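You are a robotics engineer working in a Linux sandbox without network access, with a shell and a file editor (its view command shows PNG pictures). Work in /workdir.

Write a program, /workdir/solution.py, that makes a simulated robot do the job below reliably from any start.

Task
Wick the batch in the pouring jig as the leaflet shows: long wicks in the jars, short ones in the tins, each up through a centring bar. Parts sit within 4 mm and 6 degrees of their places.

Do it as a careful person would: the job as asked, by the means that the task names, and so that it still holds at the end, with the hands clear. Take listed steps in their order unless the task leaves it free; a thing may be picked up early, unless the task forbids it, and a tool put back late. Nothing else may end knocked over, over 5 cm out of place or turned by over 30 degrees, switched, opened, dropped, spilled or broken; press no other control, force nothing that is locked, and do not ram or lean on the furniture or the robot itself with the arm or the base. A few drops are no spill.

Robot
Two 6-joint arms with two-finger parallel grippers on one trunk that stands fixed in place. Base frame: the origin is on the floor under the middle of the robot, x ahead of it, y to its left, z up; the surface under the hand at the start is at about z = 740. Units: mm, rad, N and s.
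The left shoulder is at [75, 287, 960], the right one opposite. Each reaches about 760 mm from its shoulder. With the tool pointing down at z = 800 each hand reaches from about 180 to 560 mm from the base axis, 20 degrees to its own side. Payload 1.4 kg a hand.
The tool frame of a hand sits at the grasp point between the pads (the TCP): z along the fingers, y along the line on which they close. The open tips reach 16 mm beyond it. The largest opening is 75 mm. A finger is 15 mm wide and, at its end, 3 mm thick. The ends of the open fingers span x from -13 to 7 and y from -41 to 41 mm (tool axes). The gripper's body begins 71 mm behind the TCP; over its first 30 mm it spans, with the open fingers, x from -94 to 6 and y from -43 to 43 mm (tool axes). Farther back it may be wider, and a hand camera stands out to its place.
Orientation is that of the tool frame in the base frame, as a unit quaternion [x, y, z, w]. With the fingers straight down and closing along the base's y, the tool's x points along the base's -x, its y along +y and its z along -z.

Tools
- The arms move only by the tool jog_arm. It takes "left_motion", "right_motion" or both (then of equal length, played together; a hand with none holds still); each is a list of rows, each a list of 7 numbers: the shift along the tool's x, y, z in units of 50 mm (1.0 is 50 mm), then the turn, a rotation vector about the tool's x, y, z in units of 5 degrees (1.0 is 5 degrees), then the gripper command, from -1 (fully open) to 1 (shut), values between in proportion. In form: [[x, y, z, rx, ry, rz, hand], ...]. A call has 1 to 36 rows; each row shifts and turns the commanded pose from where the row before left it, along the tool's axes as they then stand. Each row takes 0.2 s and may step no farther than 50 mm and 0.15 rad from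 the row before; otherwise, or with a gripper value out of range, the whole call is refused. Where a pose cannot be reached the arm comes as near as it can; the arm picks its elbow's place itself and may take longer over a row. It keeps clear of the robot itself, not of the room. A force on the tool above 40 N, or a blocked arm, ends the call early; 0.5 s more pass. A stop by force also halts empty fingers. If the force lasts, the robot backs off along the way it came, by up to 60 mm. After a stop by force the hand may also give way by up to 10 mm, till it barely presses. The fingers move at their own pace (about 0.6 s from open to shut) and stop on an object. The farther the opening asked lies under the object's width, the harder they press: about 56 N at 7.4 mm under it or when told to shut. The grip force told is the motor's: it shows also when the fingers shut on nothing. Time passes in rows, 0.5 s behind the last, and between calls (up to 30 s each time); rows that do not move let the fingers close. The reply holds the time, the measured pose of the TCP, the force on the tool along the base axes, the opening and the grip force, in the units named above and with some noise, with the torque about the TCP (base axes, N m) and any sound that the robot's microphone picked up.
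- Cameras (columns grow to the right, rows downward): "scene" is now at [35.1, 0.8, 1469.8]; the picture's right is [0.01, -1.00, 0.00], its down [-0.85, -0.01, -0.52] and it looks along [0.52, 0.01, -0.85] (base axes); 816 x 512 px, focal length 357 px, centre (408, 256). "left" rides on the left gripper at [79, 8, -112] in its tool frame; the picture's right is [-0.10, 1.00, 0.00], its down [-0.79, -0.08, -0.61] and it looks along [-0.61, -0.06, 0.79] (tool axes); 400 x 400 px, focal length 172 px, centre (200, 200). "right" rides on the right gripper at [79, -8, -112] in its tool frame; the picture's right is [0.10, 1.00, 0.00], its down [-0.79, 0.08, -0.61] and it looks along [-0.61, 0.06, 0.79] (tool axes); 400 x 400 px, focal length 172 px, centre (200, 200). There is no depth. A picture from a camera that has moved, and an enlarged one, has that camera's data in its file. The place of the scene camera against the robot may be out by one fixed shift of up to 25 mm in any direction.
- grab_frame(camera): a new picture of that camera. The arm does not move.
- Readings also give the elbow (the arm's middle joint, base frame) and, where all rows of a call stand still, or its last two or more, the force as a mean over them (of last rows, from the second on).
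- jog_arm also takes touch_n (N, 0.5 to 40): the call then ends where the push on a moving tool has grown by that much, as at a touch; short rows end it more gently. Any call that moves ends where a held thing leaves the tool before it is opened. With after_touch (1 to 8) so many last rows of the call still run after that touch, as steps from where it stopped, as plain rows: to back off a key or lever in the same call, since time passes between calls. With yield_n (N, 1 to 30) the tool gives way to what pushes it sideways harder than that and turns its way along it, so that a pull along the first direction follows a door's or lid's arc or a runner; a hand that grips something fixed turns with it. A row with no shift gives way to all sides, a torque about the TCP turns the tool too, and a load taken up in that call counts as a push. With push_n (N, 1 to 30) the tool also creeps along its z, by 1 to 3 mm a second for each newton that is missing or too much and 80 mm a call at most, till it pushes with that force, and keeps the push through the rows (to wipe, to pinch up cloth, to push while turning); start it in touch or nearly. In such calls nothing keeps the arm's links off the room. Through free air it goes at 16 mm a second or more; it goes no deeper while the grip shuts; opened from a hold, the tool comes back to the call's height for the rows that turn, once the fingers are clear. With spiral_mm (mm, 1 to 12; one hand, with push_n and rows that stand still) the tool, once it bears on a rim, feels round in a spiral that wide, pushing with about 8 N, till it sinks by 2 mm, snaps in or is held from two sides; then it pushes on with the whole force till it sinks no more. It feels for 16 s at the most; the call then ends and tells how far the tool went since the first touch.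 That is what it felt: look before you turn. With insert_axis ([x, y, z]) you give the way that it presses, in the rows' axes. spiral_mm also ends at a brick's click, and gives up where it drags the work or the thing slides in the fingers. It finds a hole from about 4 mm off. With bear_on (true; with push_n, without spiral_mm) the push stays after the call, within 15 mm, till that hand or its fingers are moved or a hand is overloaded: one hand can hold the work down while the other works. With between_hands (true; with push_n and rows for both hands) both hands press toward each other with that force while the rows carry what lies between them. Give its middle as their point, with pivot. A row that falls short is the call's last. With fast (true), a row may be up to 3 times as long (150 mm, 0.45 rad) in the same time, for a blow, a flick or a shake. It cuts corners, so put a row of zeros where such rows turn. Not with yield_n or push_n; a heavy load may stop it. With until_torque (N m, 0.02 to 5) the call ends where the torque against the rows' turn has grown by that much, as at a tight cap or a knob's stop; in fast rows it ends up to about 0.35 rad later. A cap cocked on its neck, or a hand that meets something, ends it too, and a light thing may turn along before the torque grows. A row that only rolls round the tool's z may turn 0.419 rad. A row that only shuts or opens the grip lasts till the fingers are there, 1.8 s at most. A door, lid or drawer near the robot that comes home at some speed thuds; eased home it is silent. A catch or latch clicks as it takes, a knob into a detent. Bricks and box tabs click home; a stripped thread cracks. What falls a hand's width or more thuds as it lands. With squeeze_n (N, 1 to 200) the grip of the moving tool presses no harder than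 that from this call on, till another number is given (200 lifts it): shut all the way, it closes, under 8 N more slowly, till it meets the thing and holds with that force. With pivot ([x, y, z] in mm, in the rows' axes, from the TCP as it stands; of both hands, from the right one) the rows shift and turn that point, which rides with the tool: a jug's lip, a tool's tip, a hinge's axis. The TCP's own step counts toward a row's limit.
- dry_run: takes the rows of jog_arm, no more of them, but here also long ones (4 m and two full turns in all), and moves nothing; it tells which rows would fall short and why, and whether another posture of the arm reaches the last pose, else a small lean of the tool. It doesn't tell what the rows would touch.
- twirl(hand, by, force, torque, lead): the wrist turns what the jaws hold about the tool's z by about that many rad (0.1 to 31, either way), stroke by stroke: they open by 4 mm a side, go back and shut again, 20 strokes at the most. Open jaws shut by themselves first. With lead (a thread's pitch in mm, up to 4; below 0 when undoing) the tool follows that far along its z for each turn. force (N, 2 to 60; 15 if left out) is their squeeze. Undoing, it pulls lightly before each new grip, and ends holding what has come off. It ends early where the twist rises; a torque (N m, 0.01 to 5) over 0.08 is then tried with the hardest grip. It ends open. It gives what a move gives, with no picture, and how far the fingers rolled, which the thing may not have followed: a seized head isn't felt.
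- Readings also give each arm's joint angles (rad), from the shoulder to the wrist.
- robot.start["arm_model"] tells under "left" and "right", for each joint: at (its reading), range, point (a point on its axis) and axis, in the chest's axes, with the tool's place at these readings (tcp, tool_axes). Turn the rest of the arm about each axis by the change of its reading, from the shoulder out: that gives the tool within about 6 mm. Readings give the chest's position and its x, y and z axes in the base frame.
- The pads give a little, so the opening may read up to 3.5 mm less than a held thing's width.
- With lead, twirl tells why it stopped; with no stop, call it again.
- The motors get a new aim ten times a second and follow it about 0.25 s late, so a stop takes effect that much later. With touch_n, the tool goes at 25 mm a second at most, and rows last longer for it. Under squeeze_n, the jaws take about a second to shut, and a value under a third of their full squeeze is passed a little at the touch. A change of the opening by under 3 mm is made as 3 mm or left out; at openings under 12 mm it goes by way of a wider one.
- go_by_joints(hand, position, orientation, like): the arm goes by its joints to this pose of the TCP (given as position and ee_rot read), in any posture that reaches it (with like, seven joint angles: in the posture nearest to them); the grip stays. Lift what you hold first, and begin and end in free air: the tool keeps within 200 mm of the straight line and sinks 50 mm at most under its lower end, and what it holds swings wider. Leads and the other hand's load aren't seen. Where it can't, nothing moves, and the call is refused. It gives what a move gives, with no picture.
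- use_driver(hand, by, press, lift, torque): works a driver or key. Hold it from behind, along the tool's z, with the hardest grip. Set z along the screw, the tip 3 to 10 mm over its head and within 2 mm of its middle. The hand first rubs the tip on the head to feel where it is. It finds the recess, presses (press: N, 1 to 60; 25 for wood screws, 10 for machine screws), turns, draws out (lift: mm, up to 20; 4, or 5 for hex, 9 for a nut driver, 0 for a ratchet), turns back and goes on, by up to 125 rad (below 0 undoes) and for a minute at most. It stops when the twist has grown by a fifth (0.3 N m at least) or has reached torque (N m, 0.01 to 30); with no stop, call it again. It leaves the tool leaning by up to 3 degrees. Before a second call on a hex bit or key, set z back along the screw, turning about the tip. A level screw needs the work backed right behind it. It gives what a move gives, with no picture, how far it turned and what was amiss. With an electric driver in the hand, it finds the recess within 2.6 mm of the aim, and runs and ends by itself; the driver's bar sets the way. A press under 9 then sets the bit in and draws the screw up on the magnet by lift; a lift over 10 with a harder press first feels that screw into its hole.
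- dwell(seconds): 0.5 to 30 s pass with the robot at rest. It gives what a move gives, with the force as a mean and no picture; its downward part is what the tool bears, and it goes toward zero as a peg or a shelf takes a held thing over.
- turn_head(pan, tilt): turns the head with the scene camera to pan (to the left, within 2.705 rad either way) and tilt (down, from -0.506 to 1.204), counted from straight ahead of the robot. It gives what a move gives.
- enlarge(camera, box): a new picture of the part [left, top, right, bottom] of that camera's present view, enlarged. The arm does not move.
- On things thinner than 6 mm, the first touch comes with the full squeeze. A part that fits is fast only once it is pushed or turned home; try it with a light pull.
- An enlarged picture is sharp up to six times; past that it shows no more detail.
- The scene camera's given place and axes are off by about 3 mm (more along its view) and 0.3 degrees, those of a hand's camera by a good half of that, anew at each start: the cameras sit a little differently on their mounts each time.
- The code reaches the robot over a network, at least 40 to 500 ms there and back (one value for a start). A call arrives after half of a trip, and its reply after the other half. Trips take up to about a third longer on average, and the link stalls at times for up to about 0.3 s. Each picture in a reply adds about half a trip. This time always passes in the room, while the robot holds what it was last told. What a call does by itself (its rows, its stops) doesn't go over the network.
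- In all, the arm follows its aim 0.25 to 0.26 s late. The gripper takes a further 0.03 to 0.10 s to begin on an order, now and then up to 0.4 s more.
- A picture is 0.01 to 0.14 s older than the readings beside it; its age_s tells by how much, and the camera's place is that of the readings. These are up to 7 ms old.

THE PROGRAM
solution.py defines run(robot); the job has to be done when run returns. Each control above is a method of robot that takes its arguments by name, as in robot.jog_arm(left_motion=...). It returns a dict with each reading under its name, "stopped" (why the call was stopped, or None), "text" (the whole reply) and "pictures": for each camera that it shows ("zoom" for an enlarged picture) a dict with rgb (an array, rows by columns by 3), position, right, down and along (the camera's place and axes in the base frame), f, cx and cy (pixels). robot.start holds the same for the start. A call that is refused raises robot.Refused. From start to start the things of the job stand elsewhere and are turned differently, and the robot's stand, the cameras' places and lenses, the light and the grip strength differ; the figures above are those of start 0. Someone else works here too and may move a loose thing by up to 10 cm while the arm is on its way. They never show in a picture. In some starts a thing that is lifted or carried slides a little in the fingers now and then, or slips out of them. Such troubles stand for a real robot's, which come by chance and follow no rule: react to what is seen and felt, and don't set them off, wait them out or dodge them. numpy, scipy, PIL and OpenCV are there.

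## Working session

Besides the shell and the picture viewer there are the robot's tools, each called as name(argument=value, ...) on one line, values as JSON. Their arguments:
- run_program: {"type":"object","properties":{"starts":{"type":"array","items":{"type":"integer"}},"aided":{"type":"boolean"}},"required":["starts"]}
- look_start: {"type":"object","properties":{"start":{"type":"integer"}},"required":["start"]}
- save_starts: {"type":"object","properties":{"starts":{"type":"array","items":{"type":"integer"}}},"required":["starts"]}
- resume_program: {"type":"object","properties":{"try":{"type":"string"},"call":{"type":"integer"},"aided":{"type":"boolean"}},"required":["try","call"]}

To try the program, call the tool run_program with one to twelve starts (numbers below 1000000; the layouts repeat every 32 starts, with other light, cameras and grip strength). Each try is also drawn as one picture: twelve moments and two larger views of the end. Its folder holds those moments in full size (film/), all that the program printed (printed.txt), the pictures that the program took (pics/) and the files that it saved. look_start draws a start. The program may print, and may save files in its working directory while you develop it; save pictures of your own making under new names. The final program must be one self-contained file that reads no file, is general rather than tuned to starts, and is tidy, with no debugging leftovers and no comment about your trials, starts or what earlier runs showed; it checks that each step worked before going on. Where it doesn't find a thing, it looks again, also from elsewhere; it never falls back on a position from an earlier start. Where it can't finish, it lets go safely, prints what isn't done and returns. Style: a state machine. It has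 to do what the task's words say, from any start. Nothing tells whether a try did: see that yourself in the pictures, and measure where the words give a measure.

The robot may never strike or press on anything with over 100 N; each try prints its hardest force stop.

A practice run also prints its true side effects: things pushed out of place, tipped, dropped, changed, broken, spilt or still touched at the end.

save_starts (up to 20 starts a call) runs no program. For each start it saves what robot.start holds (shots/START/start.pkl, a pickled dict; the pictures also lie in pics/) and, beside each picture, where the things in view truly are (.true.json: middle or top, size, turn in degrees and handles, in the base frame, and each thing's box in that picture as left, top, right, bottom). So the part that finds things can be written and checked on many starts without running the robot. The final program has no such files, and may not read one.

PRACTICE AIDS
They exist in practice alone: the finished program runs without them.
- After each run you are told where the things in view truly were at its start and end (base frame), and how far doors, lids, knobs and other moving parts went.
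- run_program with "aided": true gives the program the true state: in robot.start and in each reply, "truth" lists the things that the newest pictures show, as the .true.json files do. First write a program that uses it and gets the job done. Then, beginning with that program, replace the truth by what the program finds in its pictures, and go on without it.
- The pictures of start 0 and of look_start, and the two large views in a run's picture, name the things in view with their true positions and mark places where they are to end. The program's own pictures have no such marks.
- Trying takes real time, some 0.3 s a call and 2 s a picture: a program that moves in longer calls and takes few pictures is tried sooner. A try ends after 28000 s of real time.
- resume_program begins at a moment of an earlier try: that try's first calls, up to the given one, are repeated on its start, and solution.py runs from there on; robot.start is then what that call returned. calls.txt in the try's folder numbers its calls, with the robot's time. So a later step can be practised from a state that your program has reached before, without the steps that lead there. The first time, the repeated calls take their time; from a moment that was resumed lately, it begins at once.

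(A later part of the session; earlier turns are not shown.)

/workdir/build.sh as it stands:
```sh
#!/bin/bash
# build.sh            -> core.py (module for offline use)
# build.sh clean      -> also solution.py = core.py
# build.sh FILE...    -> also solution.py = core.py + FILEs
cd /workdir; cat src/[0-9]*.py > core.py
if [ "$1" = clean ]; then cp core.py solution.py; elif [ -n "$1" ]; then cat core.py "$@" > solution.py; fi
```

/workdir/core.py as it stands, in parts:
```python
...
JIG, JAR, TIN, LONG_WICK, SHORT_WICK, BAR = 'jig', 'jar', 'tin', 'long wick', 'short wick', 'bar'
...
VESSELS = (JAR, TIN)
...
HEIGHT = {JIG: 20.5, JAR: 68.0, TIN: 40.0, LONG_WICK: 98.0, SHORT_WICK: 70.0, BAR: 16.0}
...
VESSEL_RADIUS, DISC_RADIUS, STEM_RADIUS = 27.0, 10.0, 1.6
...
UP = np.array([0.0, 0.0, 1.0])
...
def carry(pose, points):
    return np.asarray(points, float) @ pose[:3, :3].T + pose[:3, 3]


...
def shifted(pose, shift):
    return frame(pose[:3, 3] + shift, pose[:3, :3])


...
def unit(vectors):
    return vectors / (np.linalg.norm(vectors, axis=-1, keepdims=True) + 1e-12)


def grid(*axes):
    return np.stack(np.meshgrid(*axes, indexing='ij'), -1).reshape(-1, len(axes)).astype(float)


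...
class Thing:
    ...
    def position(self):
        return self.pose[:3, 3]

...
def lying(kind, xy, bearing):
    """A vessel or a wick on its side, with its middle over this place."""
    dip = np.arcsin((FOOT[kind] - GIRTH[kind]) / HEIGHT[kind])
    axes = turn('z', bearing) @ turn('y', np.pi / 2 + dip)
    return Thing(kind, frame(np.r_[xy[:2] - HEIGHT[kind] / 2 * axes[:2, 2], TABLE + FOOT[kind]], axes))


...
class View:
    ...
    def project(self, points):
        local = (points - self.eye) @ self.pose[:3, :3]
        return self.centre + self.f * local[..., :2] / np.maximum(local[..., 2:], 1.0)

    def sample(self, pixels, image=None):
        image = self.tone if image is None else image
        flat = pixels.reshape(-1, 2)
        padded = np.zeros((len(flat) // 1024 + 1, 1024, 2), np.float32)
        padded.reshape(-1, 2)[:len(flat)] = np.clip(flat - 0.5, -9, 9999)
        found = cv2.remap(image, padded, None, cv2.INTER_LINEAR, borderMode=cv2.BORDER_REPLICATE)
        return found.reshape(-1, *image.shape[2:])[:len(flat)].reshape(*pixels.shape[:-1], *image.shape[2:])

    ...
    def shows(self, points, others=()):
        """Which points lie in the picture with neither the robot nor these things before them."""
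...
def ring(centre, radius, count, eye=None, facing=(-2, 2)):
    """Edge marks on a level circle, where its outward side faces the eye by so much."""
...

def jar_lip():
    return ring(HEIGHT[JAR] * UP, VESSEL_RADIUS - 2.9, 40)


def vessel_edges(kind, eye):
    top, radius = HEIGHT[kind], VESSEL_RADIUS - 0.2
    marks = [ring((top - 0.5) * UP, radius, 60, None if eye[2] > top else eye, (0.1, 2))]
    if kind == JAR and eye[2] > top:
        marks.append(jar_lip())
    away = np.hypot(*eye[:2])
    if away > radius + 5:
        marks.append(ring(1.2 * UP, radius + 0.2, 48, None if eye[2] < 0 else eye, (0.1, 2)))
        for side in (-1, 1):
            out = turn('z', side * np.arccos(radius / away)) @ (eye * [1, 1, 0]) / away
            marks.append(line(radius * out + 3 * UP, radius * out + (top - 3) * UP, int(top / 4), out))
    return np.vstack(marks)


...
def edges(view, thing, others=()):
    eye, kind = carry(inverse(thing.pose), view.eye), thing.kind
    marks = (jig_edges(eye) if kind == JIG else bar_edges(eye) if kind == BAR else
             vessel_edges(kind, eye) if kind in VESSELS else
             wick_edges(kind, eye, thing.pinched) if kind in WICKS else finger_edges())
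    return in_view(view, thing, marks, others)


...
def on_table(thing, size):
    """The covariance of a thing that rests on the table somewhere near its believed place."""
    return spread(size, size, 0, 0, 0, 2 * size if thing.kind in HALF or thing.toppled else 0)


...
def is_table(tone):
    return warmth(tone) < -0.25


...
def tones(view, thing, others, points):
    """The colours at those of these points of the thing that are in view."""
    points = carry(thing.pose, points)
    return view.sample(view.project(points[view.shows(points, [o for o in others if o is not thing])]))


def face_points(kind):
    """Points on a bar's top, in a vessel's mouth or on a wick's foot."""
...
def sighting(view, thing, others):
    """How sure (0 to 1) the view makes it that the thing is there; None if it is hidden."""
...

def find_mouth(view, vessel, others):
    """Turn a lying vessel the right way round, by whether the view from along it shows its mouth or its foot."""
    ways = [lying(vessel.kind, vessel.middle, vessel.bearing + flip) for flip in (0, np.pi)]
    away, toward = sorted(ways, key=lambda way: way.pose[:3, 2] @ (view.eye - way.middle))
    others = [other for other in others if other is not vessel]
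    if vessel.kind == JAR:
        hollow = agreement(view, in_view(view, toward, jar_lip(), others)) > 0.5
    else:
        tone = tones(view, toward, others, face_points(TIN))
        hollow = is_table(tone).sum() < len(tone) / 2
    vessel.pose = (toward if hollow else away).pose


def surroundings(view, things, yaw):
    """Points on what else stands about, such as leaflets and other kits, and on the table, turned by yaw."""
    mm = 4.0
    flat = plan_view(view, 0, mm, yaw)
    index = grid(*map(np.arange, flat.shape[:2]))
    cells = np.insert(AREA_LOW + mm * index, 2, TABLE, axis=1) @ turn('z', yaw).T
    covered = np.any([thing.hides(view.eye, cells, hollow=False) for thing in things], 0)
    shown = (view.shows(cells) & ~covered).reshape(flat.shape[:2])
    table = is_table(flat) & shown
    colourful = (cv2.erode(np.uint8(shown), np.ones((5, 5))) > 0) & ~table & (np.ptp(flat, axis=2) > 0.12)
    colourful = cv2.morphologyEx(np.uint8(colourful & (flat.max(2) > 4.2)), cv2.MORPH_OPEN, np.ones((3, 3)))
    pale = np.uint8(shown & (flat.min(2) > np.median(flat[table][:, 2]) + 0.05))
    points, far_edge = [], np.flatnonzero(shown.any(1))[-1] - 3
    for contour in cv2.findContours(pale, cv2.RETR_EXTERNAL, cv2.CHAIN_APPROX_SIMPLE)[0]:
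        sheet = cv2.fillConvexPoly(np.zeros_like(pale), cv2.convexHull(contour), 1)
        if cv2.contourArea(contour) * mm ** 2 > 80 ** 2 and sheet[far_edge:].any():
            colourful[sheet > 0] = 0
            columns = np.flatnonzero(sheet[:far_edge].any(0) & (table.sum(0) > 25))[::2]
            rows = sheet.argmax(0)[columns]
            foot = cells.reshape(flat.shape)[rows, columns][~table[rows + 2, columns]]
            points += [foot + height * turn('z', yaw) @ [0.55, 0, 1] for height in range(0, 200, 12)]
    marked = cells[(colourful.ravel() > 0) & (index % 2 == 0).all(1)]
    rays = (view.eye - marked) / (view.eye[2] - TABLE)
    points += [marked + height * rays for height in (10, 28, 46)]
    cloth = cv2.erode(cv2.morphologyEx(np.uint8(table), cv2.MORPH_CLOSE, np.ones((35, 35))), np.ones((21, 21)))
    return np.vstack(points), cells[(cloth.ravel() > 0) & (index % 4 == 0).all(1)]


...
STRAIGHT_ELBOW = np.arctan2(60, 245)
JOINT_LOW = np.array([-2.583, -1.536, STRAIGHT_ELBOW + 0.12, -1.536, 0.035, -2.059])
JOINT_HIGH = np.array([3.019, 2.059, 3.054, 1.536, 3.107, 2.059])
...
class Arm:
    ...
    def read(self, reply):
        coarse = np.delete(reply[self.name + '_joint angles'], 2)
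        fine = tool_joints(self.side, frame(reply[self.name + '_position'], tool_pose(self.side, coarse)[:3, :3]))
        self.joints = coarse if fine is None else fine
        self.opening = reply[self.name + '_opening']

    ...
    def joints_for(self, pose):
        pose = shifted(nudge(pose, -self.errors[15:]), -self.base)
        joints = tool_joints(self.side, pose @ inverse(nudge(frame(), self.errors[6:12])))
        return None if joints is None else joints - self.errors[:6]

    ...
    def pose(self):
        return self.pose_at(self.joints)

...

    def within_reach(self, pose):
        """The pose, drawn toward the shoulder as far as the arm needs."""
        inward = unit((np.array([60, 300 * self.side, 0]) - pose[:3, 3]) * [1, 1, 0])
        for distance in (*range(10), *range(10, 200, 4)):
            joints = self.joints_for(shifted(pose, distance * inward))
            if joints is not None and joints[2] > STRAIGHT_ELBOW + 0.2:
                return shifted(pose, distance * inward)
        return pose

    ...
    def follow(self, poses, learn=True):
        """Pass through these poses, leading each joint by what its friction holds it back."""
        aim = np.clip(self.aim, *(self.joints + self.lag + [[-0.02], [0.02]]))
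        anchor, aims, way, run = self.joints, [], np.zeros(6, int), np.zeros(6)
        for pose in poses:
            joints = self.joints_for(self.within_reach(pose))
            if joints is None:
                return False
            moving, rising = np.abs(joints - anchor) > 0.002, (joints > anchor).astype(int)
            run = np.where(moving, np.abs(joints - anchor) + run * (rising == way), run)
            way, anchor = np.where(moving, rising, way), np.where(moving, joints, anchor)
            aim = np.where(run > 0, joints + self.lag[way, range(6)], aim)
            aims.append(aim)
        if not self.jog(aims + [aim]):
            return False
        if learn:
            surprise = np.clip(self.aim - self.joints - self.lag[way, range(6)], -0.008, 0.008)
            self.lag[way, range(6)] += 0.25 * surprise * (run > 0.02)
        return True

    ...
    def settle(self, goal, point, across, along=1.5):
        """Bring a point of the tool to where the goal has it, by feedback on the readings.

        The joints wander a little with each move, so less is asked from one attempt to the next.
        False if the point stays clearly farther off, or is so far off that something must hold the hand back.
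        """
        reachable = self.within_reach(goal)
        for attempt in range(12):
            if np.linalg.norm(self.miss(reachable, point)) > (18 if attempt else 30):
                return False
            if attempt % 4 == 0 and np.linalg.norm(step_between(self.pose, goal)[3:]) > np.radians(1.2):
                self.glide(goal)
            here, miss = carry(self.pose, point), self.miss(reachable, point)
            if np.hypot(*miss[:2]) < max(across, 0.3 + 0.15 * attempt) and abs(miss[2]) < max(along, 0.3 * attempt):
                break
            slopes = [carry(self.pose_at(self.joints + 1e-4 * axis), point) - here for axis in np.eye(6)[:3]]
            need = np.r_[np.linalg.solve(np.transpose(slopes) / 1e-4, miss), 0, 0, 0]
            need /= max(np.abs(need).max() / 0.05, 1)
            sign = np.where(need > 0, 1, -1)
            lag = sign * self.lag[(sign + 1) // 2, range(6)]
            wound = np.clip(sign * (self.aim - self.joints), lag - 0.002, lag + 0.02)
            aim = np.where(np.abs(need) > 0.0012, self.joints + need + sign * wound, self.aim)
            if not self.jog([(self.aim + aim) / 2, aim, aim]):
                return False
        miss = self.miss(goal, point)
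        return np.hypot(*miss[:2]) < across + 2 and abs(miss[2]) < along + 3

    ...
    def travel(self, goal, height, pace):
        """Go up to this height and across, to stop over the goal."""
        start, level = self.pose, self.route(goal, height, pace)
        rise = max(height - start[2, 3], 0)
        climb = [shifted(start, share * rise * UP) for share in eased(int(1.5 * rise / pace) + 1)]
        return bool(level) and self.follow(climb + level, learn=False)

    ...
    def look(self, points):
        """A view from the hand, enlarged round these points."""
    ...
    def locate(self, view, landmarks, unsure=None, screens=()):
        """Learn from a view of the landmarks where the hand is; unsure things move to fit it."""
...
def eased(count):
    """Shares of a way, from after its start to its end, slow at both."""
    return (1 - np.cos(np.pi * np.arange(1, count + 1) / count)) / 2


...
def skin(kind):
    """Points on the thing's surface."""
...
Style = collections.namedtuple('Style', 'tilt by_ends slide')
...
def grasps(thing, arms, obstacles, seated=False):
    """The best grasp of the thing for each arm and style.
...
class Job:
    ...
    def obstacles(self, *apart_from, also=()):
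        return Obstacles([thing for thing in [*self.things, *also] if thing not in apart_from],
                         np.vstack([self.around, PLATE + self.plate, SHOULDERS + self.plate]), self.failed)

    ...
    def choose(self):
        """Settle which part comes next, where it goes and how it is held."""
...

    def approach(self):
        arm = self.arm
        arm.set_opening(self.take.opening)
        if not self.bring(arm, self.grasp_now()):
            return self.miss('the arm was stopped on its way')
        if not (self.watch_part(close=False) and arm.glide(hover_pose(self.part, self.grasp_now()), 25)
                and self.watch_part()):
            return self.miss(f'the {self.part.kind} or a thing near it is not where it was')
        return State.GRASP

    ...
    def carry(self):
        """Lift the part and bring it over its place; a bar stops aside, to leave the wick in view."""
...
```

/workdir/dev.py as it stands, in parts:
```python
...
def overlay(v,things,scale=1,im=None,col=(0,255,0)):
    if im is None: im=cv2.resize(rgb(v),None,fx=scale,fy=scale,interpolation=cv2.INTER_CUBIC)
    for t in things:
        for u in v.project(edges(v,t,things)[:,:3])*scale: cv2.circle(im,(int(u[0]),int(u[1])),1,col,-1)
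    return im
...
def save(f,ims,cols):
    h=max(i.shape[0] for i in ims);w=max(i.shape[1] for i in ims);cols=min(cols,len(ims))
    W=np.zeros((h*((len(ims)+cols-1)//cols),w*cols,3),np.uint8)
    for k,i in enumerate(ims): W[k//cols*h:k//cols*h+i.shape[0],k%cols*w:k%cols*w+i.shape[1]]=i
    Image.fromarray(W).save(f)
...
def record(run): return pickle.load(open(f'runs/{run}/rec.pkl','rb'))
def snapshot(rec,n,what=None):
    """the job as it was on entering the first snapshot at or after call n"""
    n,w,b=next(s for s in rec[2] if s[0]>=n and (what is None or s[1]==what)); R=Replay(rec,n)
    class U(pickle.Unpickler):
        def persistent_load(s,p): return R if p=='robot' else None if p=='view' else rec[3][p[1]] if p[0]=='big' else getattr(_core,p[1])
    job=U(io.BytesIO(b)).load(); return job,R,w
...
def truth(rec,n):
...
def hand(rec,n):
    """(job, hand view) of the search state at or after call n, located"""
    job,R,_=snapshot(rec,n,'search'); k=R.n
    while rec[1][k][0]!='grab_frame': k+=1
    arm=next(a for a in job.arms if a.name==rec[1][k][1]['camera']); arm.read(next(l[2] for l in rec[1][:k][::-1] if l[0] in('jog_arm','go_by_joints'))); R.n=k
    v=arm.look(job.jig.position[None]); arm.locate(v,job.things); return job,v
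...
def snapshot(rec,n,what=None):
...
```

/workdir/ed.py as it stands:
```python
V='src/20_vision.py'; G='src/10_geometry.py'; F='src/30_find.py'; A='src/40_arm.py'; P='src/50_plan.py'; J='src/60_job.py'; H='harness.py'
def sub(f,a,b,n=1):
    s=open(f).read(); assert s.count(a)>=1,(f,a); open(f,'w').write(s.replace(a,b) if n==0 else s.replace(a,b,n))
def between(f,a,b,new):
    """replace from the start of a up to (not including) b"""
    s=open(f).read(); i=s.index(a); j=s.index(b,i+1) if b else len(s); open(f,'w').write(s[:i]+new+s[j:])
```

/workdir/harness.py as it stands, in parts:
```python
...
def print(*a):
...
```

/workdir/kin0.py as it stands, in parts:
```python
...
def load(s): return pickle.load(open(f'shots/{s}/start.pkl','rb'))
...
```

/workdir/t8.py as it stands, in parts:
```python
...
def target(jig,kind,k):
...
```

```bash
cd /workdir && cat src/50_plan.py; sed -n 1,60p src/10_geometry.py
```

```text
# --------------------------------------------------------------------------------------
# Choosing grasps
# --------------------------------------------------------------------------------------

TILTS = np.radians([-50, -44, -38, -32, -24, -12, 0, 8, 16, 24, 32, 38, 44, 50, 56, 64, 72])
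LYING_TILTS = np.radians([-114, -90, -66, -50, -44, -38, 50, 56, 64, 90, 114, 132])
LOW_PINCH = 45.0
LEAST_GAP = -1.0
DETOUR = 6.0


@functools.lru_cache(None)
def skin(kind):
    """Points on the thing's surface."""
    top = HEIGHT[kind]
    if kind in VESSELS:
        return np.vstack([compass(36) * VESSEL_RADIUS + z * UP for z in np.linspace(0, top, int(top / 9))])
    if kind in WICKS:
        stem = [compass(3) * 3 + z * UP for z in np.linspace(0, top + 2, int(top / 6))]
        return np.vstack([compass(12) * DISC_RADIUS, *stem])
    (x, y), spacing = HALF[kind], 3.5
    points = grid(*(np.linspace(-half, half, int(2 * half / spacing)) for half in (x, y)), [top, top / 2, 0])
    rim = (np.abs(points[:, 0]) == x) | (np.abs(points[:, 1]) == y)
    points = points[rim | (points[:, 2] == top) & (np.arange(len(points)) % 7 == 0)]
    tabs = grid(np.arange(-12, 13, 4), np.r_[-225:-205:4, 209:226:4], [8])
    return np.vstack([points, tabs]) if kind == JIG else points


@functools.lru_cache(None)
def padded_gripper(opening):
    """The planes of the gripper's pieces, with more room asked for away from the tips."""
    extras = (0, 0, 1, 1, 4, 4, 4, 4)
    return [np.float32(planes - [0, 0, 0, extra]) for planes, extra in zip(gripper_faces(opening), extras)]


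class Obstacles:
    """Points that the gripper and its load must keep off, and poses of it that have failed."""

    def __init__(self, things, others, failed=()):
        self.points = np.vstack([others, *(carry(thing.pose, skin(thing.kind)) for thing in things)])
        self.failed = failed

    def near(self, point, distance=215):
        return Obstacles([], self.points[np.hypot(*(self.points - point)[:, :2].T) < distance], self.failed)

    def failures(self, pose):
        steps = (step_between(failed, pose) for failed in self.failed)
        return sum(np.linalg.norm(step[:3]) < 15 and np.linalg.norm(step[3:]) < 0.35 for step in steps)

    def hide(self, eye, point):
        """Whether something stands in the line of sight to the point."""
        way, rays = unit(point - eye), self.points - eye
        along = np.clip(rays @ way, 0, np.linalg.norm(point - eye) - 25)
        return bool(np.any(np.linalg.norm(rays - along[:, None] * way, axis=1) < 12))

    def distances(self, pose, opening, load=None):
        """About how near each piece of the gripper at this pose, and a load with these planes, come to the points."""
        low = carry(pose, np.vstack(gripper_corners(opening)))[:, 2].min() - (25 if load is None else 125)
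        local = np.float32(carry(inverse(pose), self.points[self.points[:, 2] > low]))
        pieces = padded_gripper(opening) + ([] if load is None else [load])
        return np.array([(planes[:, :3] @ local.T + planes[:, 3:]).max(0).min(initial=np.inf) for planes in pieces])

    def gap(self, pose, opening, load=None):
        """The least of those distances, or how near the gripper's body comes to the table if that is less."""
        over_table = carry(pose, np.vstack(gripper_corners(opening)[2:]))[:, 2].min() - TABLE - 5
        return min(self.distances(pose, opening, load).min(), over_table)


Style = collections.namedtuple('Style', 'tilt by_ends slide')
Grasp = collections.namedtuple('Grasp', 'cost arm azimuth style opening gap')
Stopover = collections.namedtuple('Stopover', 'place grasps upright cost')


def tip_height(pose):
    return carry(pose, [[-5, 0, 16], [7.5, 0, 16]])[:, 2].min()


def grasp_pose(thing, azimuth, style):
    """The tool's pose for taking a thing: a bar low by its sides or ends, the others near the top.

    The style's slide moves the grasp along a bar, or names a lower height on one of the others.
    """
    axes = hand_axes(azimuth, style.tilt)
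    if thing.kind == BAR:
        rise = 2.5 + 8 * np.cos(style.tilt) + 7.5 * abs(np.sin(style.tilt))
        point = rise * UP - 8 * axes[:, 2] + style.slide * turn('z', azimuth)[:, 0]
    else:
        point = (style.slide or HEIGHT[thing.kind] - (13 if thing.kind == JAR else 10)) * UP
    pose = frame(thing.position, swing(UP, thing.pose[:3, 2])) @ frame(point, axes)
    return shifted(pose, max(TABLE - tip_height(pose), 0) * UP)


def hover_pose(thing, pose):
    """The pose straight above a grasp at which the fingertips are well over the thing."""
    top = thing.position[2] + (skin(thing.kind) @ thing.pose[2, :3]).max()
    return shifted(pose, (top + 20 - tip_height(pose)) * UP)


def openings(kind, by_ends):
    """The openings with which the fingers can pass the thing, the preferred one first."""
    return (75,) if by_ends else (74, 65) if kind in VESSELS else (40, 29) if kind == BAR else (30, 18)


def holds(thing, seated):
    """The styles in which the thing may be held, each with what speaks against it and its azimuths.

    Tilts count from the thing's own axis, so one style can take it lying and put it down upright.
    """
    if thing.toppled:
        slides = (LOW_PINCH,) if thing.kind in WICKS else (0, HEIGHT[thing.kind] / 2, 14)
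        for tilt, slide in itertools.product(LYING_TILTS, slides):
            cost = ((abs(tilt) - np.pi / 2) / 0.45) ** 2
            yield Style(tilt, False, slide), cost, [thing.bearing + np.pi * (tilt < 0)]
        return
    all_round, along = np.radians(np.arange(-180, 180, 15)), heading(thing.pose) + np.array([0, np.pi])
    for tilt in TILTS:
        cost = (tilt / (0.22 if seated and thing.kind in WICKS else 0.3 if tilt < 0 else 0.45)) ** 2
        if thing.kind != BAR:
            yield Style(tilt, False, 0), cost, all_round
            if thing.kind in WICKS and tilt in LYING_TILTS and not seated:
                yield Style(tilt, False, LOW_PINCH), cost + 5, all_round
            continue
        cost += (max(tilt - 0.6, 0) / 0.1) ** 2 * seated
        for slide in (-3, -7):
            yield Style(tilt, True, slide), cost + 3 - slide, along + np.pi / 2
        for slide in (0,) if seated else (0, -22, 22):
            yield Style(tilt, False, slide), cost + abs(slide) / 22, along


def grasps(thing, arms, obstacles, seated=False):
    """The best grasp of the thing for each arm and style.

    A stretched arm is unsteady, so seating asks for more spare reach, also where a wick enters its vessel.
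    The robot keeps off its own plate by its readings, so there has to be room by those too.
    """
    obstacles, plate, best = obstacles.near(thing.position), Obstacles([], PLATE).near(thing.position, 150), {}
    rise = (seated and thing.kind in WICKS) * (HEIGHT[thing.kind] - 60) * UP
    for arm, (style, drawback, azimuths) in itertools.product(arms, holds(thing, seated)):
        free, key, choices = [], (arm.name, style), openings(thing.kind, style.by_ends)
        for azimuth in azimuths:
            pose = grasp_pose(thing, azimuth, style)
            room = arm.leeway(pose)
            room = room if room < 0.05 else min(room, arm.leeway(shifted(hover_pose(thing, pose), rise)) + 0.015)
            if room >= 0.05:
                strain = (max(0.25 - room, 0) / 0.1) ** 2 + seated * (max(0.14 - room, 0) / 0.025) ** 2 - 0.1 * room
                free.append((drawback + strain + 15 * obstacles.failures(pose), azimuth, pose))
        for cost, azimuth, pose in sorted(free, key=lambda entry: entry[0]):
            for rank, opening in enumerate(choices[-1:] if seated and thing.kind == BAR else choices):
                if key in best and best[key].cost <= cost + 1.5 * rank:
                    break
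                gap = obstacles.gap(pose, opening)
                total = cost + 1.5 * rank + (max(13 - gap, 0) / 3.5) ** 2 + (max(6 - gap, 0) / 1.2) ** 2
                if len(plate.points):
                    as_read = tool_pose(arm.side, arm.joints_for(pose))
                    total += np.sum((np.maximum(7 - plate.distances(as_read, opening), 0) / 2) ** 2)
                total += 5 * (not seated and obstacles.hide(carry(pose, arm.mount[:3, 3]), thing.top))
                if gap >= LEAST_GAP and (key not in best or total < best[key].cost):
                    best[key] = Grasp(total, arm, azimuth, style, opening, gap)
    return best


def least_cost(found):
    return min((grasp.cost for grasp in found.values()), default=np.inf)


def pair_up(takes, puts):
    """The cheapest way to take and put with one hold, as (cost, take, put)."""
    pairs = [(takes[key].cost + puts[key].cost, takes[key], puts[key]) for key in takes if key in puts]
    return min(pairs, key=lambda pair: pair[0], default=(np.inf, None, None))


def free_spots(cloth, obstacles, count):
    """Places on the table with room all round, best near the middle of both arms' reach."""
    cloth = cloth[(cloth[:, 0] > 240) & (np.hypot(cloth[:, 0] - 60, np.abs(cloth[:, 1]) - 300) < 560)]
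    room = cKDTree(obstacles.points[:, :2]).query(cloth[:, :2])[0]
    merit = np.minimum(room, 70) - 0.12 * np.hypot(cloth[:, 0] - 330, cloth[:, 1])
    spots = []
    for k in np.argsort(-merit):
        if room[k] > 28 and len(spots) < count and all(np.linalg.norm(cloth[k] - spot) > 45 for spot in spots):
            spots.append(cloth[k])
    return spots


def stopovers(part, cloth, arms, obstacles):
    """Free places for a part to be set down on its way; a toppled one may first be laid another way round."""
    def is_free(place):
        return nearest.query(carry(place.pose, skin(place.kind))[:, :2])[0].min() > 12

    nearest = cKDTree(obstacles.points[:, :2])
    for spot in free_spots(cloth, obstacles, 16):
        yaws = np.radians(np.arange(-90, 90, 30)) if part.kind == BAR else [0.0]
        for place in filter(is_free, (standing(part.kind, spot, yaw) for yaw in yaws)):
            upright = grasps(place, arms, obstacles)
            yield Stopover(place, upright, upright, DETOUR)
            bearings = np.radians(np.arange(0, 360, 45)) if part.toppled else []
            for laid in filter(is_free, (lying(part.kind, spot, bearing) for bearing in bearings)):
                there = grasps(laid, arms, obstacles)
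                yield Stopover(laid, there, upright, 2 * DETOUR + pair_up(there, upright)[0])

"""Wick a batch of candles in the pouring jig.

Tins go into pockets 2 and 4 and jars into 1, 3 and 5; then come the short wicks, the long
wicks, and the centring bars, first on the tins and then on the jars.

The head camera finds the things. Each hand camera then fits edge models of the jig and the
parts, which tells where the hand really is and how a part sits in it. Units: mm and rad.
"""
import collections
import contextlib
import enum
import functools
import itertools

import cv2
import numpy as np
from scipy.optimize import linear_sum_assignment
from scipy.spatial import ConvexHull, cKDTree
from scipy.spatial.transform import Rotation

# --------------------------------------------------------------------------------------
# The things of the job. Each has its origin in the middle of its foot, with z up.
# --------------------------------------------------------------------------------------

TABLE = 740.0
JIG, JAR, TIN, LONG_WICK, SHORT_WICK, BAR = 'jig', 'jar', 'tin', 'long wick', 'short wick', 'bar'
FINGERS = 'fingers'
VESSELS = (JAR, TIN)
WICKS = (LONG_WICK, SHORT_WICK)
COUNT = {JAR: 3, TIN: 2, LONG_WICK: 3, SHORT_WICK: 2, BAR: 5}
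HEIGHT = {JIG: 20.5, JAR: 68.0, TIN: 40.0, LONG_WICK: 98.0, SHORT_WICK: 70.0, BAR: 16.0}
HALF = {JIG: (45.0, 205.0), BAR: (35.0, 10.0)}
PITCH, POCKET_RADIUS, POCKET_MOUTH = 80.0, 27.6, 29.5
VESSEL_RADIUS, DISC_RADIUS, STEM_RADIUS = 27.0, 10.0, 1.6
FOOT = {JAR: VESSEL_RADIUS, TIN: VESSEL_RADIUS, LONG_WICK: DISC_RADIUS, SHORT_WICK: DISC_RADIUS}
GIRTH = {JAR: VESSEL_RADIUS, TIN: VESSEL_RADIUS, LONG_WICK: STEM_RADIUS, SHORT_WICK: STEM_RADIUS}
SEAT, FLOOR, LUG = 12.5, 5.2, 6.0
PLATE_EDGE, PLATE_TOP = 164.5, 850.0
UP = np.array([0.0, 0.0, 1.0])


def turn(axis, angle):
    """The rotation about the axis 'x', 'y' or 'z'."""
    c, s = np.cos(angle), np.sin(angle)
    i, j = {'x': (1, 2), 'y': (2, 0), 'z': (0, 1)}[axis]
    matrix = np.eye(3)
    matrix[i, i], matrix[i, j], matrix[j, i], matrix[j, j] = c, -s, s, c
    return matrix


def frame(position=(0, 0, 0), rotation=None):
    pose = np.eye(4)
    pose[:3, 3] = position
    if rotation is not None:
        pose[:3, :3] = rotation
    return pose


def inverse(pose):
    return frame(-pose[:3, 3] @ pose[:3, :3], pose[:3, :3].T)
```

```bash
cd /workdir && export OMP_NUM_THREADS=1 OPENBLAS_NUM_THREADS=1 && sed -n 1,33p runs/030_start247/log.txt | cut -c1-200; cat > t91.py <<'E'
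from dev import *
run=sys.argv[1]; rec=record(run); ims=[]
for n in map(int,sys.argv[2:]):
    s=[s for s in rec[2] if s[0]<n and s[1]=='approach'][-1]
    job,R,_=snapshot(rec,s[0],'approach'); k=n-2
    arm=job.arm; arm.read(next(l[2] for l in rec[1][:k][::-1] if l[0] in('jog_arm','go_by_joints') and not isinstance(l[2],str))); R.n=k
    p=job.part; b=p.position.copy()
    v=arm.look(carry(p.pose,skin(p.kind)))
    fixed=[t for t in job.things if t is not p]
    print(n,'marks',sum(len(edges(v,t,job.things)) for t in fixed),len(edges(v,p,job.things)),'doubt',np.sqrt(np.diag(arm.doubt))[:15].round(3))
    ims.append(cv2.resize(overlay(v,job.things),(700,700)))
    ok=arm.locate(v,job.things,{p:on_table(p,3)}); print(ok,p.position-b,sighting(v,p,job.things))
    ims.append(cv2.resize(overlay(v,job.things),(700,700)))
save('v/m.png',ims,2)
E
python t91.py 030_start247 88 111
```

```text
#12 SURVEY {'jar': 3, 'tin': 2, 'bar': 5, 'short wick': 2, 'long wick': 3} [0, 0, 0, 0, 0]
  #16 cal left [ -0.8 -12.   -1.4  -1.5  -1.2   1.6]
  #20 cal left [-1.   0.6  2.1  0.6 -0.8  0.2]
  #24 cal left [-2.1 -1.5 -0.  -0.5  0.1 -0.4]
  #28 cal left [-0.3  0.  -0.2 -0.1  0.1  0.3]
  #33 cal right [  5.2 -35.8 -14.8  -4.5   6.1  -2.3]
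  #37 cal right [ 1.3  4.4  0.1 -2.8 -0.4  0.6]
#38 t=69 CHOOSE tin at [645.2 -12.2] -> 3 right tilt 44 az 30/30 open 74 gap 14/6
  #42 part True s=0.96 loc [-1.1  8.5 -2.5  1.2  1.2 -0.1] |  true-est [0.1 1.4 0. ] tilt 0/0.0
  #45 part True s=0.95 loc [1.  4.1 0.5 0.6 0.1 0.1] |  true-est [1.2 3.8 0. ] tilt 0/0.0
  #51 settle True n=5 from [-2.9 -0.2 -5.9] to [ 1.1 -0.2 -0.  -0.2 -0.5  0.1]
  #54 part True s=1.0 loc [ 2.3  1.   0.4 -0.1  0.2 -0.4] |  true-est [3.  2.6 0. ] tilt 0/0.0
  #58 settle True n=4 from [3.7 0.7 3.6] to [ 0.2 -0.1  0.1  0.2  0.6 -0.4]
>>> #59 PLAN {'topple': {'jar': 2}, 'aside': {}, 'jig': {}}
  #62 load True s=1.0 loc [ 0.6  1.4 -1.9 -0.   0.1  0.2] | hold [16.3 -0.1 21.4] axis [-38.8   0.4 -42.1] open 53.2 true-est [ 1.7  0.7 -0.1] tilt 1/0.2
  #65 load True s=0.91 loc [ 4.2 -1.5 -1.9  0.1  0.2  0.2] | hold [16.3 -0.2 21.5] axis [-38.8   0.5 -42.1] open 53.2 true-est [-0.8 -0.6 -0.2] tilt 1/0.5
  #66 glide [-0.7  1.9  0.9 -0.1 -0.1 -0.1] F [ 0.5 -1.3  2.2]
  #68 load True s=0.92 loc [ 0.9 -0.2  1.3 -0.  -0.1  0. ] | hold [16.3 -0.  21.5] axis [-38.8   0.3 -42.1] open 53.2 true-est [-0.6 -1.3  0. ] tilt 0/0.2
  #71 settle True n=3 from [-0.3  2.2  6.5] to [-0.5  0.   0.5 -0.2  0.2 -0.3]
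  #72 glide [ 1.4  0.8  6.7  0.2 -0.5  0.1] F [-0.4 -1.6  3.9]
  #73 glide [-2.3 -0.4 -1.7 -0.3  0.2 -0.1] F [-0.5 -0.9 -1.5]
  #75 load True s=0.93 loc [-0.8  0.4 -1.4 -0.1  0.1  0. ] | hold [16.3 -0.2 21.5] axis [-38.8   0.5 -42.1] open 53.2 true-est [-0.1 -0.4 -0.3] tilt 1/0.5
  #79 settle True n=4 from [-3.1  0.2  0.8] to [-0.2  0.4 -0.3  0.   0.7 -0.2]
  #80 glide [ 0.4 -1.2  5.3 -0.3  0.1 -0. ] F [-1.5  0.2  5.2]
  #84 check True s=0.86 loc [-0.8  1.4 -0.7  0.2  0.1  0.3] | off [ 0.5  0.5  0.2  0.4  0.3 -0. ] top [0.7 0.2 0.2] true-est [-0.6  0.6  0.3] tilt 0/0.5
#84 t=146 CHOOSE tin at [ 671.7 -104.2] -> [312.   23.6 740. ] right tilt 38 az 15/90 open 74 gap 13/17
  #88 part False s=0.33 loc FAILED |  true-est [-9.3  4.8  0. ] tilt 0/0.0
>>> #88 Setback: the tin or a thing near it is not where it was
#95 SURVEY {'tin': 1, 'jar': 3, 'bar': 5, 'short wick': 2, 'long wick': 3} [0, 0, 0, 1, 0]
#95 t=167 CHOOSE tin at [ 671.6 -104.1] -> 1 right tilt 44 az -15/45 open 74 gap 16/4
>>> #97 STOPPED stopped (right hand): the force on the tool passed its limit at 40 N (the readings are from after the stop); the commanded pose is now the measured one
  #99 part False s=0.23 loc FAILED |  true-est [10.4  5.7  0. ] tilt 0/0.0
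>>> #99 Setback: the tin or a thing near it is not where it was
88 marks 51 99 doubt [0.01 0.01 0.01 0.01 0.01 0.02 1.33 1.42 1.6  0.01 0.01 0.02 1.93 4.32 2.88]
False [10.36 -4.48 -0.  ] 0.33
111 marks 632 100 doubt [0.01 0.01 0.01 0.01 0.01 0.02 1.33 1.42 1.6  0.01 0.01 0.02 1.93 4.32 2.88]
True [ 4.14  0.81 -0.  ] 0.18181818181818182
```

View /workdir/v/m.png

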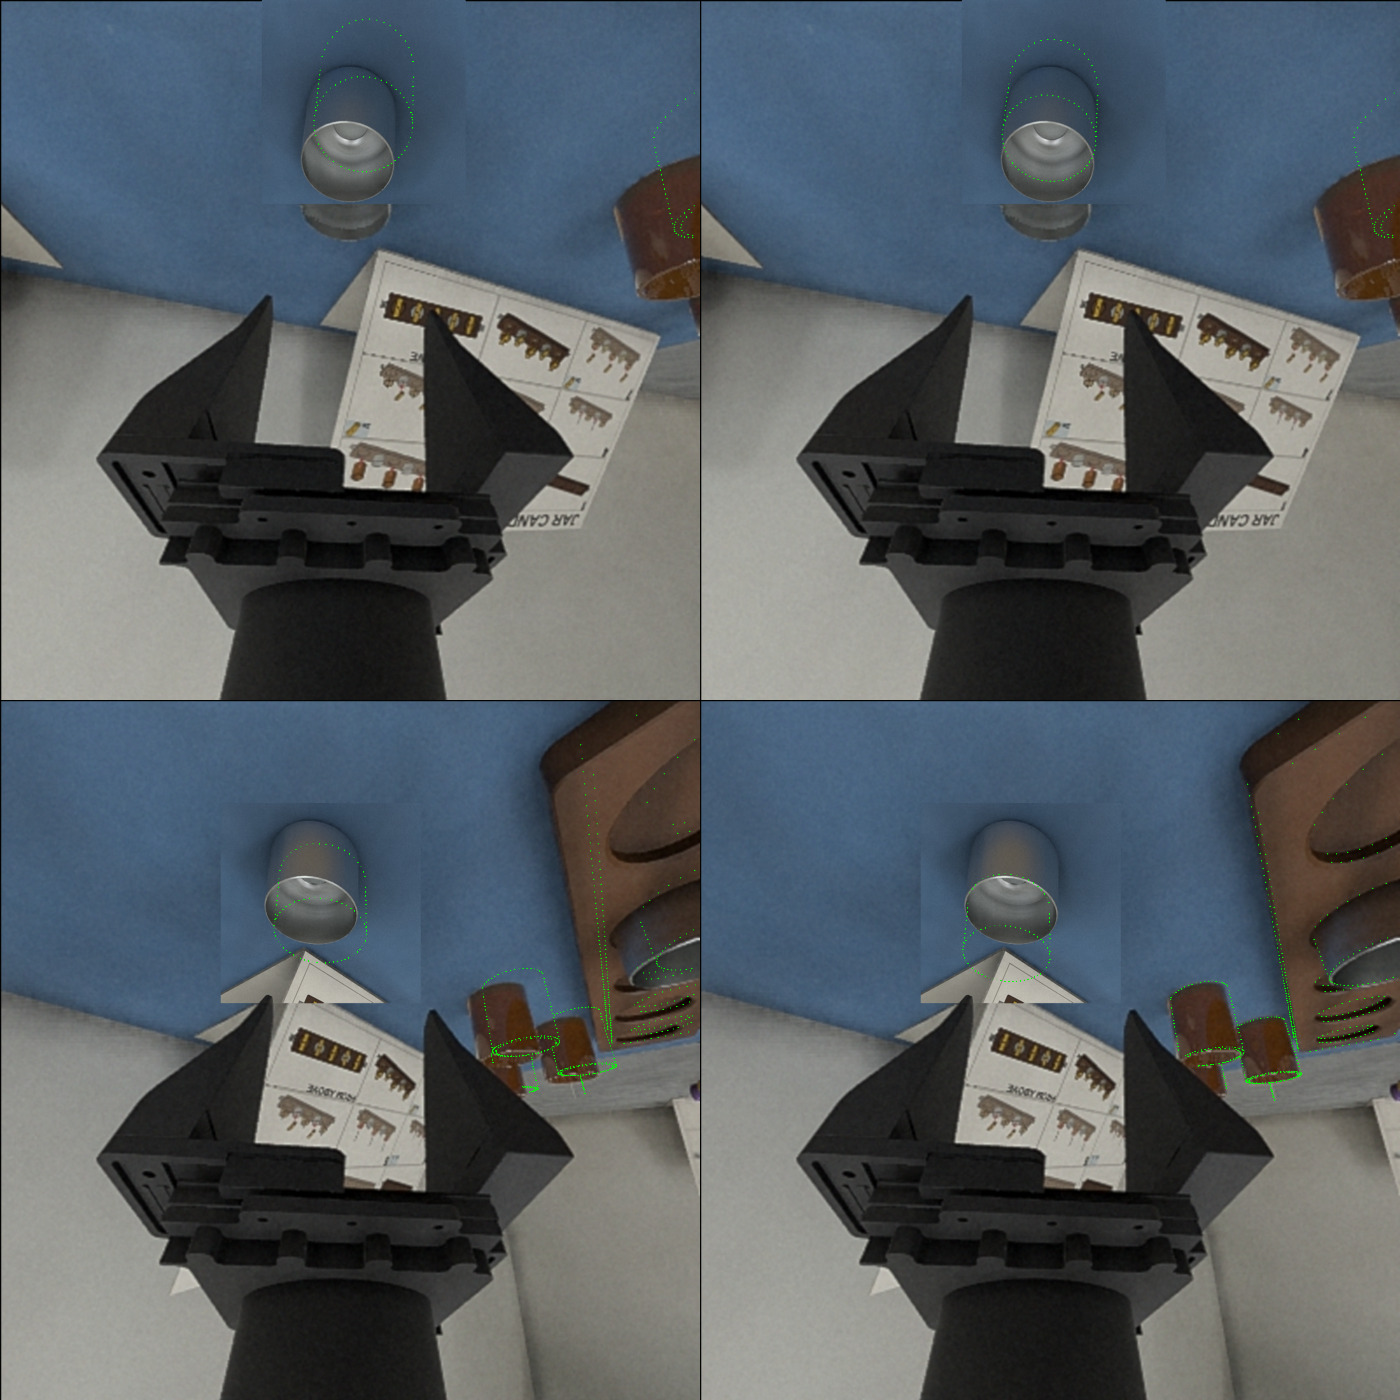

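```bash
cd /workdir && export OMP_NUM_THREADS=1 OPENBLAS_NUM_THREADS=1 && cat > e76.py <<'E'
from ed import *
sub(A,"JOINT_LOW = np","LEAST_BEND, STEADY_BEND = 0.2, 0.45\nJOINT_LOW = np")
sub(A,'''    def within_reach(self, pose):
        """The pose, drawn toward the shoulder as far as the arm needs."""''','''    def within_reach(self, pose, bend=STEADY_BEND):
        """The pose, drawn toward the shoulder till the elbow has this bend; a stretched arm sways."""''')
sub(A,"joints[2] > STRAIGHT_ELBOW + 0.2:","joints[2] > STRAIGHT_ELBOW + bend:")
sub(A,"joints = self.joints_for(self.within_reach(pose))\n            if joints is None","joints = self.joints_for(self.within_reach(pose, LEAST_BEND))\n            if joints is None")
sub(A,"reachable = self.within_reach(goal)","reachable = self.within_reach(goal, LEAST_BEND)")
sub(A,"climb = [shifted(start, share * rise * UP) for share in eased(int(1.5 * rise / pace) + 1)]","climb = [self.within_reach(shifted(start, share * rise * UP)) for share in eased(int(1.5 * rise / pace) + 1)]")
between(F,"def find_mouth(","def surroundings(",'''def streaked(view, jar, others):
    """Whether the view into the jar's mouth has the streaks of its inner wall, which a flat foot lacks."""
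    points = grid(np.arange(-20, 21, 2), np.arange(-20, 21, 2), [HEIGHT[JAR]])
    points = carry(jar.pose, points[np.hypot(*points[:, :2].T) < 21])
    points = points[view.shows(points, others)]
    if len(points) < 20:
        return False
    sideways = 3 * unit(np.cross(jar.pose[:3, 2], view.eye - jar.top))
    across, along = (np.abs(view.sample(view.project(points + way)) - view.sample(view.project(points - way))).mean(1)
                     for way in (sideways, np.cross(sideways, jar.pose[:3, 2])))
    return np.median(across) > 2.8 * np.median(along)


def find_mouth(view, vessel, others):
    """Turn a lying vessel the right way round, by whether the view from along it shows its mouth or its foot."""
    ways = [lying(vessel.kind, vessel.middle, vessel.bearing + flip) for flip in (0, np.pi)]
    away, toward = sorted(ways, key=lambda way: way.pose[:3, 2] @ (view.eye - way.middle))
    others = [other for other in others if other is not vessel]
    if vessel.kind == JAR:
        hollow = streaked(view, toward, others)
    else:
        tone = tones(view, toward, others, face_points(TIN))
        hollow = is_table(tone).sum() < len(tone) / 2
    vessel.pose = (toward if hollow else away).pose


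''')
between(V,"def jar_lip():","def vessel_edges(","")
sub(V,"marks.append(jar_lip())","marks.append(ring(top * UP, VESSEL_RADIUS - 2.9, 40))")
E
python e76.py && ./build.sh && grep -n "jar_lip\|within_reach" src/*.py harness.py inject*.py | cut -c1-170; cat > t92.py <<'E'
from dev import *
out=pickle.load(open('t89.pkl','rb'))
M={0,1,2,5,6,7,8,12,14,16}
print([(k,k in M,streaked(o[4],o[5],o[7])) for k,o in enumerate(out) if (k in M)!=streaked(o[4],o[5],o[7])])
for run,n in (('030_start235',165),('030_start227',134),('030_start234',187),('030_start247',327)):
    rec=record(run); job,R,_=snapshot(rec,n,'choose')
    o=next(o for o in out if o[0]==run)
    p=next(p for p in job.loose if p.toppled)
    find_mouth(o[4],p,job.things)
    print(run,p.middle,np.degrees(p.bearing),[t for t in truth(rec,n) if t['name']=='amber jar' and np.hypot(*(np.array(t['centre'])-p.middle)[:2])<30])
    t0=time.time(); s=job.choose(); print('  ->',s,job.pocket,job.target.position,job.take and (job.take.arm.name,np.degrees(job.take.style.tilt).round(),job.take.style[1:],round(job.take.gap,1),round(job.put.gap,1)),round(time.time()-t0,1))
E
python t92.py
```

```text
src/40_arm.py:132:    def within_reach(self, pose, bend=STEADY_BEND):
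src/40_arm.py:181:            joints = self.joints_for(self.within_reach(pose, LEAST_BEND))
src/40_arm.py:212:        reachable = self.within_reach(goal, LEAST_BEND)
src/40_arm.py:236:        start, end = (self.joints_for(self.within_reach(pose)) for pose in tops)
src/40_arm.py:248:        climb = [self.within_reach(shifted(start, share * rise * UP)) for share in eased(int(1.5 * rise / pace) + 1)]
src/60_job.py:426:                pose = arm.within_reach(self.jig.pose @ frame([-back, arm.side * aside, HIGH + 25 - TABLE],
[(13, False, np.True_)]
030_start235 [599.91 222.03 767.  ] 70.18585936445518 [{'name': 'amber jar', 'centre': [607.0, 216.0, 767.0], 'size': [54.0, 54.0, 68.0], 'yaw': -18.0, 'tilt': 90, 'foot_top_z': [738.0, 796.0]}]
  -> State.APPROACH 2 [427.15 125.62 752.5 ] ('left', np.float64(-12.0), (False, 0), np.float32(12.6), np.float32(23.4)) 3.1
030_start227 [207.15 429.81 767.  ] -174.73340472432534 [{'name': 'amber jar', 'centre': [212.0, 420.0, 767.0], 'size': [54.0, 54.0, 68.0], 'yaw': 94.0, 'tilt': 91, 'foot_top_z': [739.0, 794.0]}]
  -> State.APPROACH None [278.19 247.79 767.  ] ('left', np.float64(-114.0), (False, 14), np.float64(22.7), np.float32(9.5)) 9.6
030_start234 [681.9  505.01 767.  ] 112.25116178361944 [{'name': 'amber jar', 'centre': [678.0, 509.0, 767.0], 'size': [54.0, 54.0, 68.0], 'yaw': 23.0, 'tilt': 90, 'foot_top_z': [729.0, 805.0]}]
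  -> State.APPROACH 2 [389.03 113.96 752.5 ] ('left', np.float64(0.0), (False, 0), np.float32(30.3), np.float32(33.3)) 3.2
030_start247 [691.51 439.23 767.  ] 47.042429975379676 [{'name': 'amber jar', 'centre': [679.0, 449.0, 767.0], 'size': [54.0, 54.0, 68.0], 'yaw': -43.0, 'tilt': 90, 'foot_top_z': [735.0, 799.0]}]
Setback: no jar is in view that a hand can take
  -> State.SURVEY 4 [495.9 -50.6 752.5] None 3.0
```

```bash
cd /workdir && export OMP_NUM_THREADS=1 OPENBLAS_NUM_THREADS=1 && grep -E "CHOOSE|Setback|TOPPLED" runs/030_start235/log.txt | cut -c1-160 | head -14; cat > t93.py <<'E'
from dev import *
import core
for a in sys.argv[1:]:
    run,n=a.split(':'); rec=record(run); job,R,_=snapshot(rec,int(n),'choose')
    p=next(p for p in job.loose if p.toppled); b=p.bearing
    for flip in (0,np.pi):
        p.pose=lying(JAR,p.middle,b+flip).pose
        print(a,p.middle,np.degrees(p.bearing))
        core.LEAST_GAP=-40
        G=grasps(p,job.arms,job.obstacles(p))
        for k,g in sorted(G.items(),key=lambda e:e[1].cost)[:4]: print('  ',k[0],round(np.degrees(g.style.tilt)),g.style[1:],round(np.degrees(g.azimuth)),'cost %.1f gap %.1f'%(g.cost,g.gap),g.opening)
        core.LEAST_GAP=-1
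E
python t93.py 030_start235:240 030_start234:260 030_start247:330
```

```text
#38 t=54 CHOOSE tin at [ 578.3 -119.7] -> 3 right tilt 32 az 45/-30 open 74 gap 15/6
#74 t=104 CHOOSE tin at [512.9  -6.4] -> 1 left tilt 32 az 0/60 open 74 gap 20/6
#105 t=153 CHOOSE jar at [504.4 258.3] -> 0 left tilt 0 az 90/-45 open 74 gap 17/17
#136 t=197 CHOOSE jar at [531.3 160.4] -> 2 left tilt 0 az 90/60 open 74 gap 21/25
>>> #154 Setback: the jar has left the fingers
#165 TOPPLED jar [599.9 222.  767. ] -109.81414063554482 true-est [-0.8 -0.3  0. ] tilt 90/90.0
#165 t=247 CHOOSE jar at [598.3 291.9] -> 2 left tilt -12 az 120/-120 open 74 gap 13/23
>>> #199 Setback: no jar is in view that a hand can take
#211 TOPPLED jar [599.7 221.5 767. ] -109.38285255516222 true-est [-0.6  0.2  0. ] tilt 90/90.0
>>> #211 Setback: no jar is in view that a hand can take
#222 TOPPLED jar [599.8 221.5 767. ] -109.42027415990052 true-est [-0.7  0.3  0. ] tilt 90/90.0
>>> #222 Setback: no jar is in view that a hand can take
#233 TOPPLED jar [599.9 221.8 767. ] -109.44650771275536 true-est [-0.8 -0.   0. ] tilt 90/90.0
>>> #233 Setback: no jar is in view that a hand can take
030_start235:240 [599.81 221.43 767.  ] -109.346101917359
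030_start235:240 [599.81 221.43 767.  ] 70.653898082641
030_start234:260 [683.07 505.36 767.  ] 112.19045679489354
030_start234:260 [683.07 505.36 767.  ] -67.80954320510646
030_start247:330 [691.73 438.06 767.  ] 46.41930961205681
030_start247:330 [691.73 438.06 767.  ] -133.5806903879432
   left -44 (False, 0) 46 cost 4.3 gap 16.6 74
   left -38 (False, 34.0) 46 cost 4.7 gap 14.1 74
   left -38 (False, 0) 46 cost 6.6 gap 7.4 74
   left -38 (False, 14) 46 cost 14.1 gap 4.9 74
```

```bash
cd /workdir && export OMP_NUM_THREADS=1 OPENBLAS_NUM_THREADS=1 && cat > e77.py <<'E'
from ed import *
sub(P,"90, 114, 132])","90, 114, 132, 140])")
sub(P,"return carry(pose, [[-5, 0, 16], [7.5, 0, 16]])[:, 2].min()","return carry(pose, [[-5, -40, 16], [-5, 40, 16], [7.5, -40, 16], [7.5, 40, 16]])[:, 2].min()")
sub(P,'''    Tilts count from the thing's own axis, so one style can take it lying and put it down upright.
''','''    Tilts count from the thing's own axis, so one style can take it lying and put it down upright.
    For more reach, the hand may also roll a little round a lying vessel.
''')
sub(P,'''            cost = ((abs(tilt) - np.pi / 2) / 0.45) ** 2
            yield Style(tilt, False, slide), cost, [thing.bearing + np.pi * (tilt < 0)]
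''','''            cost, above = ((abs(tilt) - np.pi / 2) / 0.45) ** 2, thing.bearing + np.pi * (tilt < 0)
            yield Style(tilt, False, slide), cost, [above]
            if thing.kind in VESSELS:
                yield Style(tilt, False, slide), cost + 8, [above - 0.3, above + 0.3]
''')
E
python e77.py && ./build.sh && python t93.py 030_start235:240 030_start234:260 030_start247:330; cat > t94.py <<'E'
from dev import *
for a in sys.argv[1:]:
    run,n,b=a.split(':'); rec=record(run); job,R,_=snapshot(rec,int(n),'choose')
    p=next(p for p in job.loose if p.toppled); p.pose=lying(JAR,p.middle,p.bearing+float(b)*np.pi).pose
    t0=time.time(); s=job.choose(); print(a,np.degrees(p.bearing).round(),'->',s,job.pocket,job.target.position,job.target.toppled,job.take and (job.take.arm.name,np.degrees(job.take.style.tilt).round(),np.degrees(job.take.azimuth).round(),job.take.style[1:],round(job.take.gap,1),round(job.put.gap,1)),round(time.time()-t0,1))
E
python t94.py 030_start235:240:1 030_start234:260:0 030_start234:260:1 030_start247:330:0 030_start227:134:0 030_start231:189:0
```

```text
030_start235:240 [599.81 221.43 767.  ] -109.346101917359
   left 90 (False, 0) -92 cost 8.0 gap 16.0 74
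   left 90 (False, 34.0) -92 cost 8.0 gap 20.4 74
   left 90 (False, 14) -92 cost 8.0 gap 15.2 74
   left -90 (False, 0) 88 cost 8.0 gap 23.4 74
030_start235:240 [599.81 221.43 767.  ] 70.653898082641
   left -90 (False, 14) 233 cost 8.0 gap 17.0 74
   left -90 (False, 34.0) 233 cost 8.0 gap 20.4 74
   left -90 (False, 0) 233 cost 8.0 gap 15.2 74
   left 90 (False, 14) 53 cost 8.0 gap 23.4 74
030_start234:260 [683.07 505.36 767.  ] 112.19045679489354
030_start234:260 [683.07 505.36 767.  ] -67.80954320510646
030_start247:330 [691.73 438.06 767.  ] 46.41930961205681
   left 140 (False, 34.0) 46 cost 5.4 gap 12.9 74
   left 132 (False, 14) 29 cost 13.4 gap 7.1 74
   left 140 (False, 14) 46 cost 17.4 gap 3.1 74
   left 132 (False, 34.0) 29 cost 38.9 gap 1.1 74
030_start247:330 [691.73 438.06 767.  ] -133.5806903879432
   left -44 (False, 0) 46 cost 4.3 gap 16.6 74
   left -38 (False, 34.0) 46 cost 4.7 gap 14.1 74
   left -38 (False, 0) 46 cost 6.6 gap 7.4 74
   left -50 (False, 0) 64 cost 12.4 gap 8.1 74
030_start235:240:1 71.0 -> State.APPROACH None [248.07 -85.86 767.  ] True ('left', np.float64(90.0), np.float64(53.0), (False, 14), np.float64(23.4), np.float32(13.0)) 14.1
Setback: no jar is in view that a hand can take
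030_start234:260:0 112.0 -> State.SURVEY 4 [389.46 -46.03 752.5 ] False None 2.4
Setback: no jar is in view that a hand can take
030_start234:260:1 -68.0 -> State.SURVEY 4 [389.46 -46.03 752.5 ] False None 2.5
030_start247:330:0 46.0 -> State.APPROACH None [328.49 341.58 767.  ] True ('left', np.float64(140.0), np.float64(46.0), (False, 34.0), np.float32(12.9), np.float32(7.4)) 18.5
030_start227:134:0 -175.0 -> State.APPROACH None [278.19 247.79 767.  ] True ('left', np.float64(-114.0), np.float64(5.0), (False, 14), np.float64(22.7), np.float32(9.5)) 15.5
030_start231:189:0 24.0 -> State.APPROACH None [439.07 311.19 767.  ] True ('left', np.float64(114.0), np.float64(24.0), (False, 14), np.float64(32.7), np.float64(32.7)) 12.8
```

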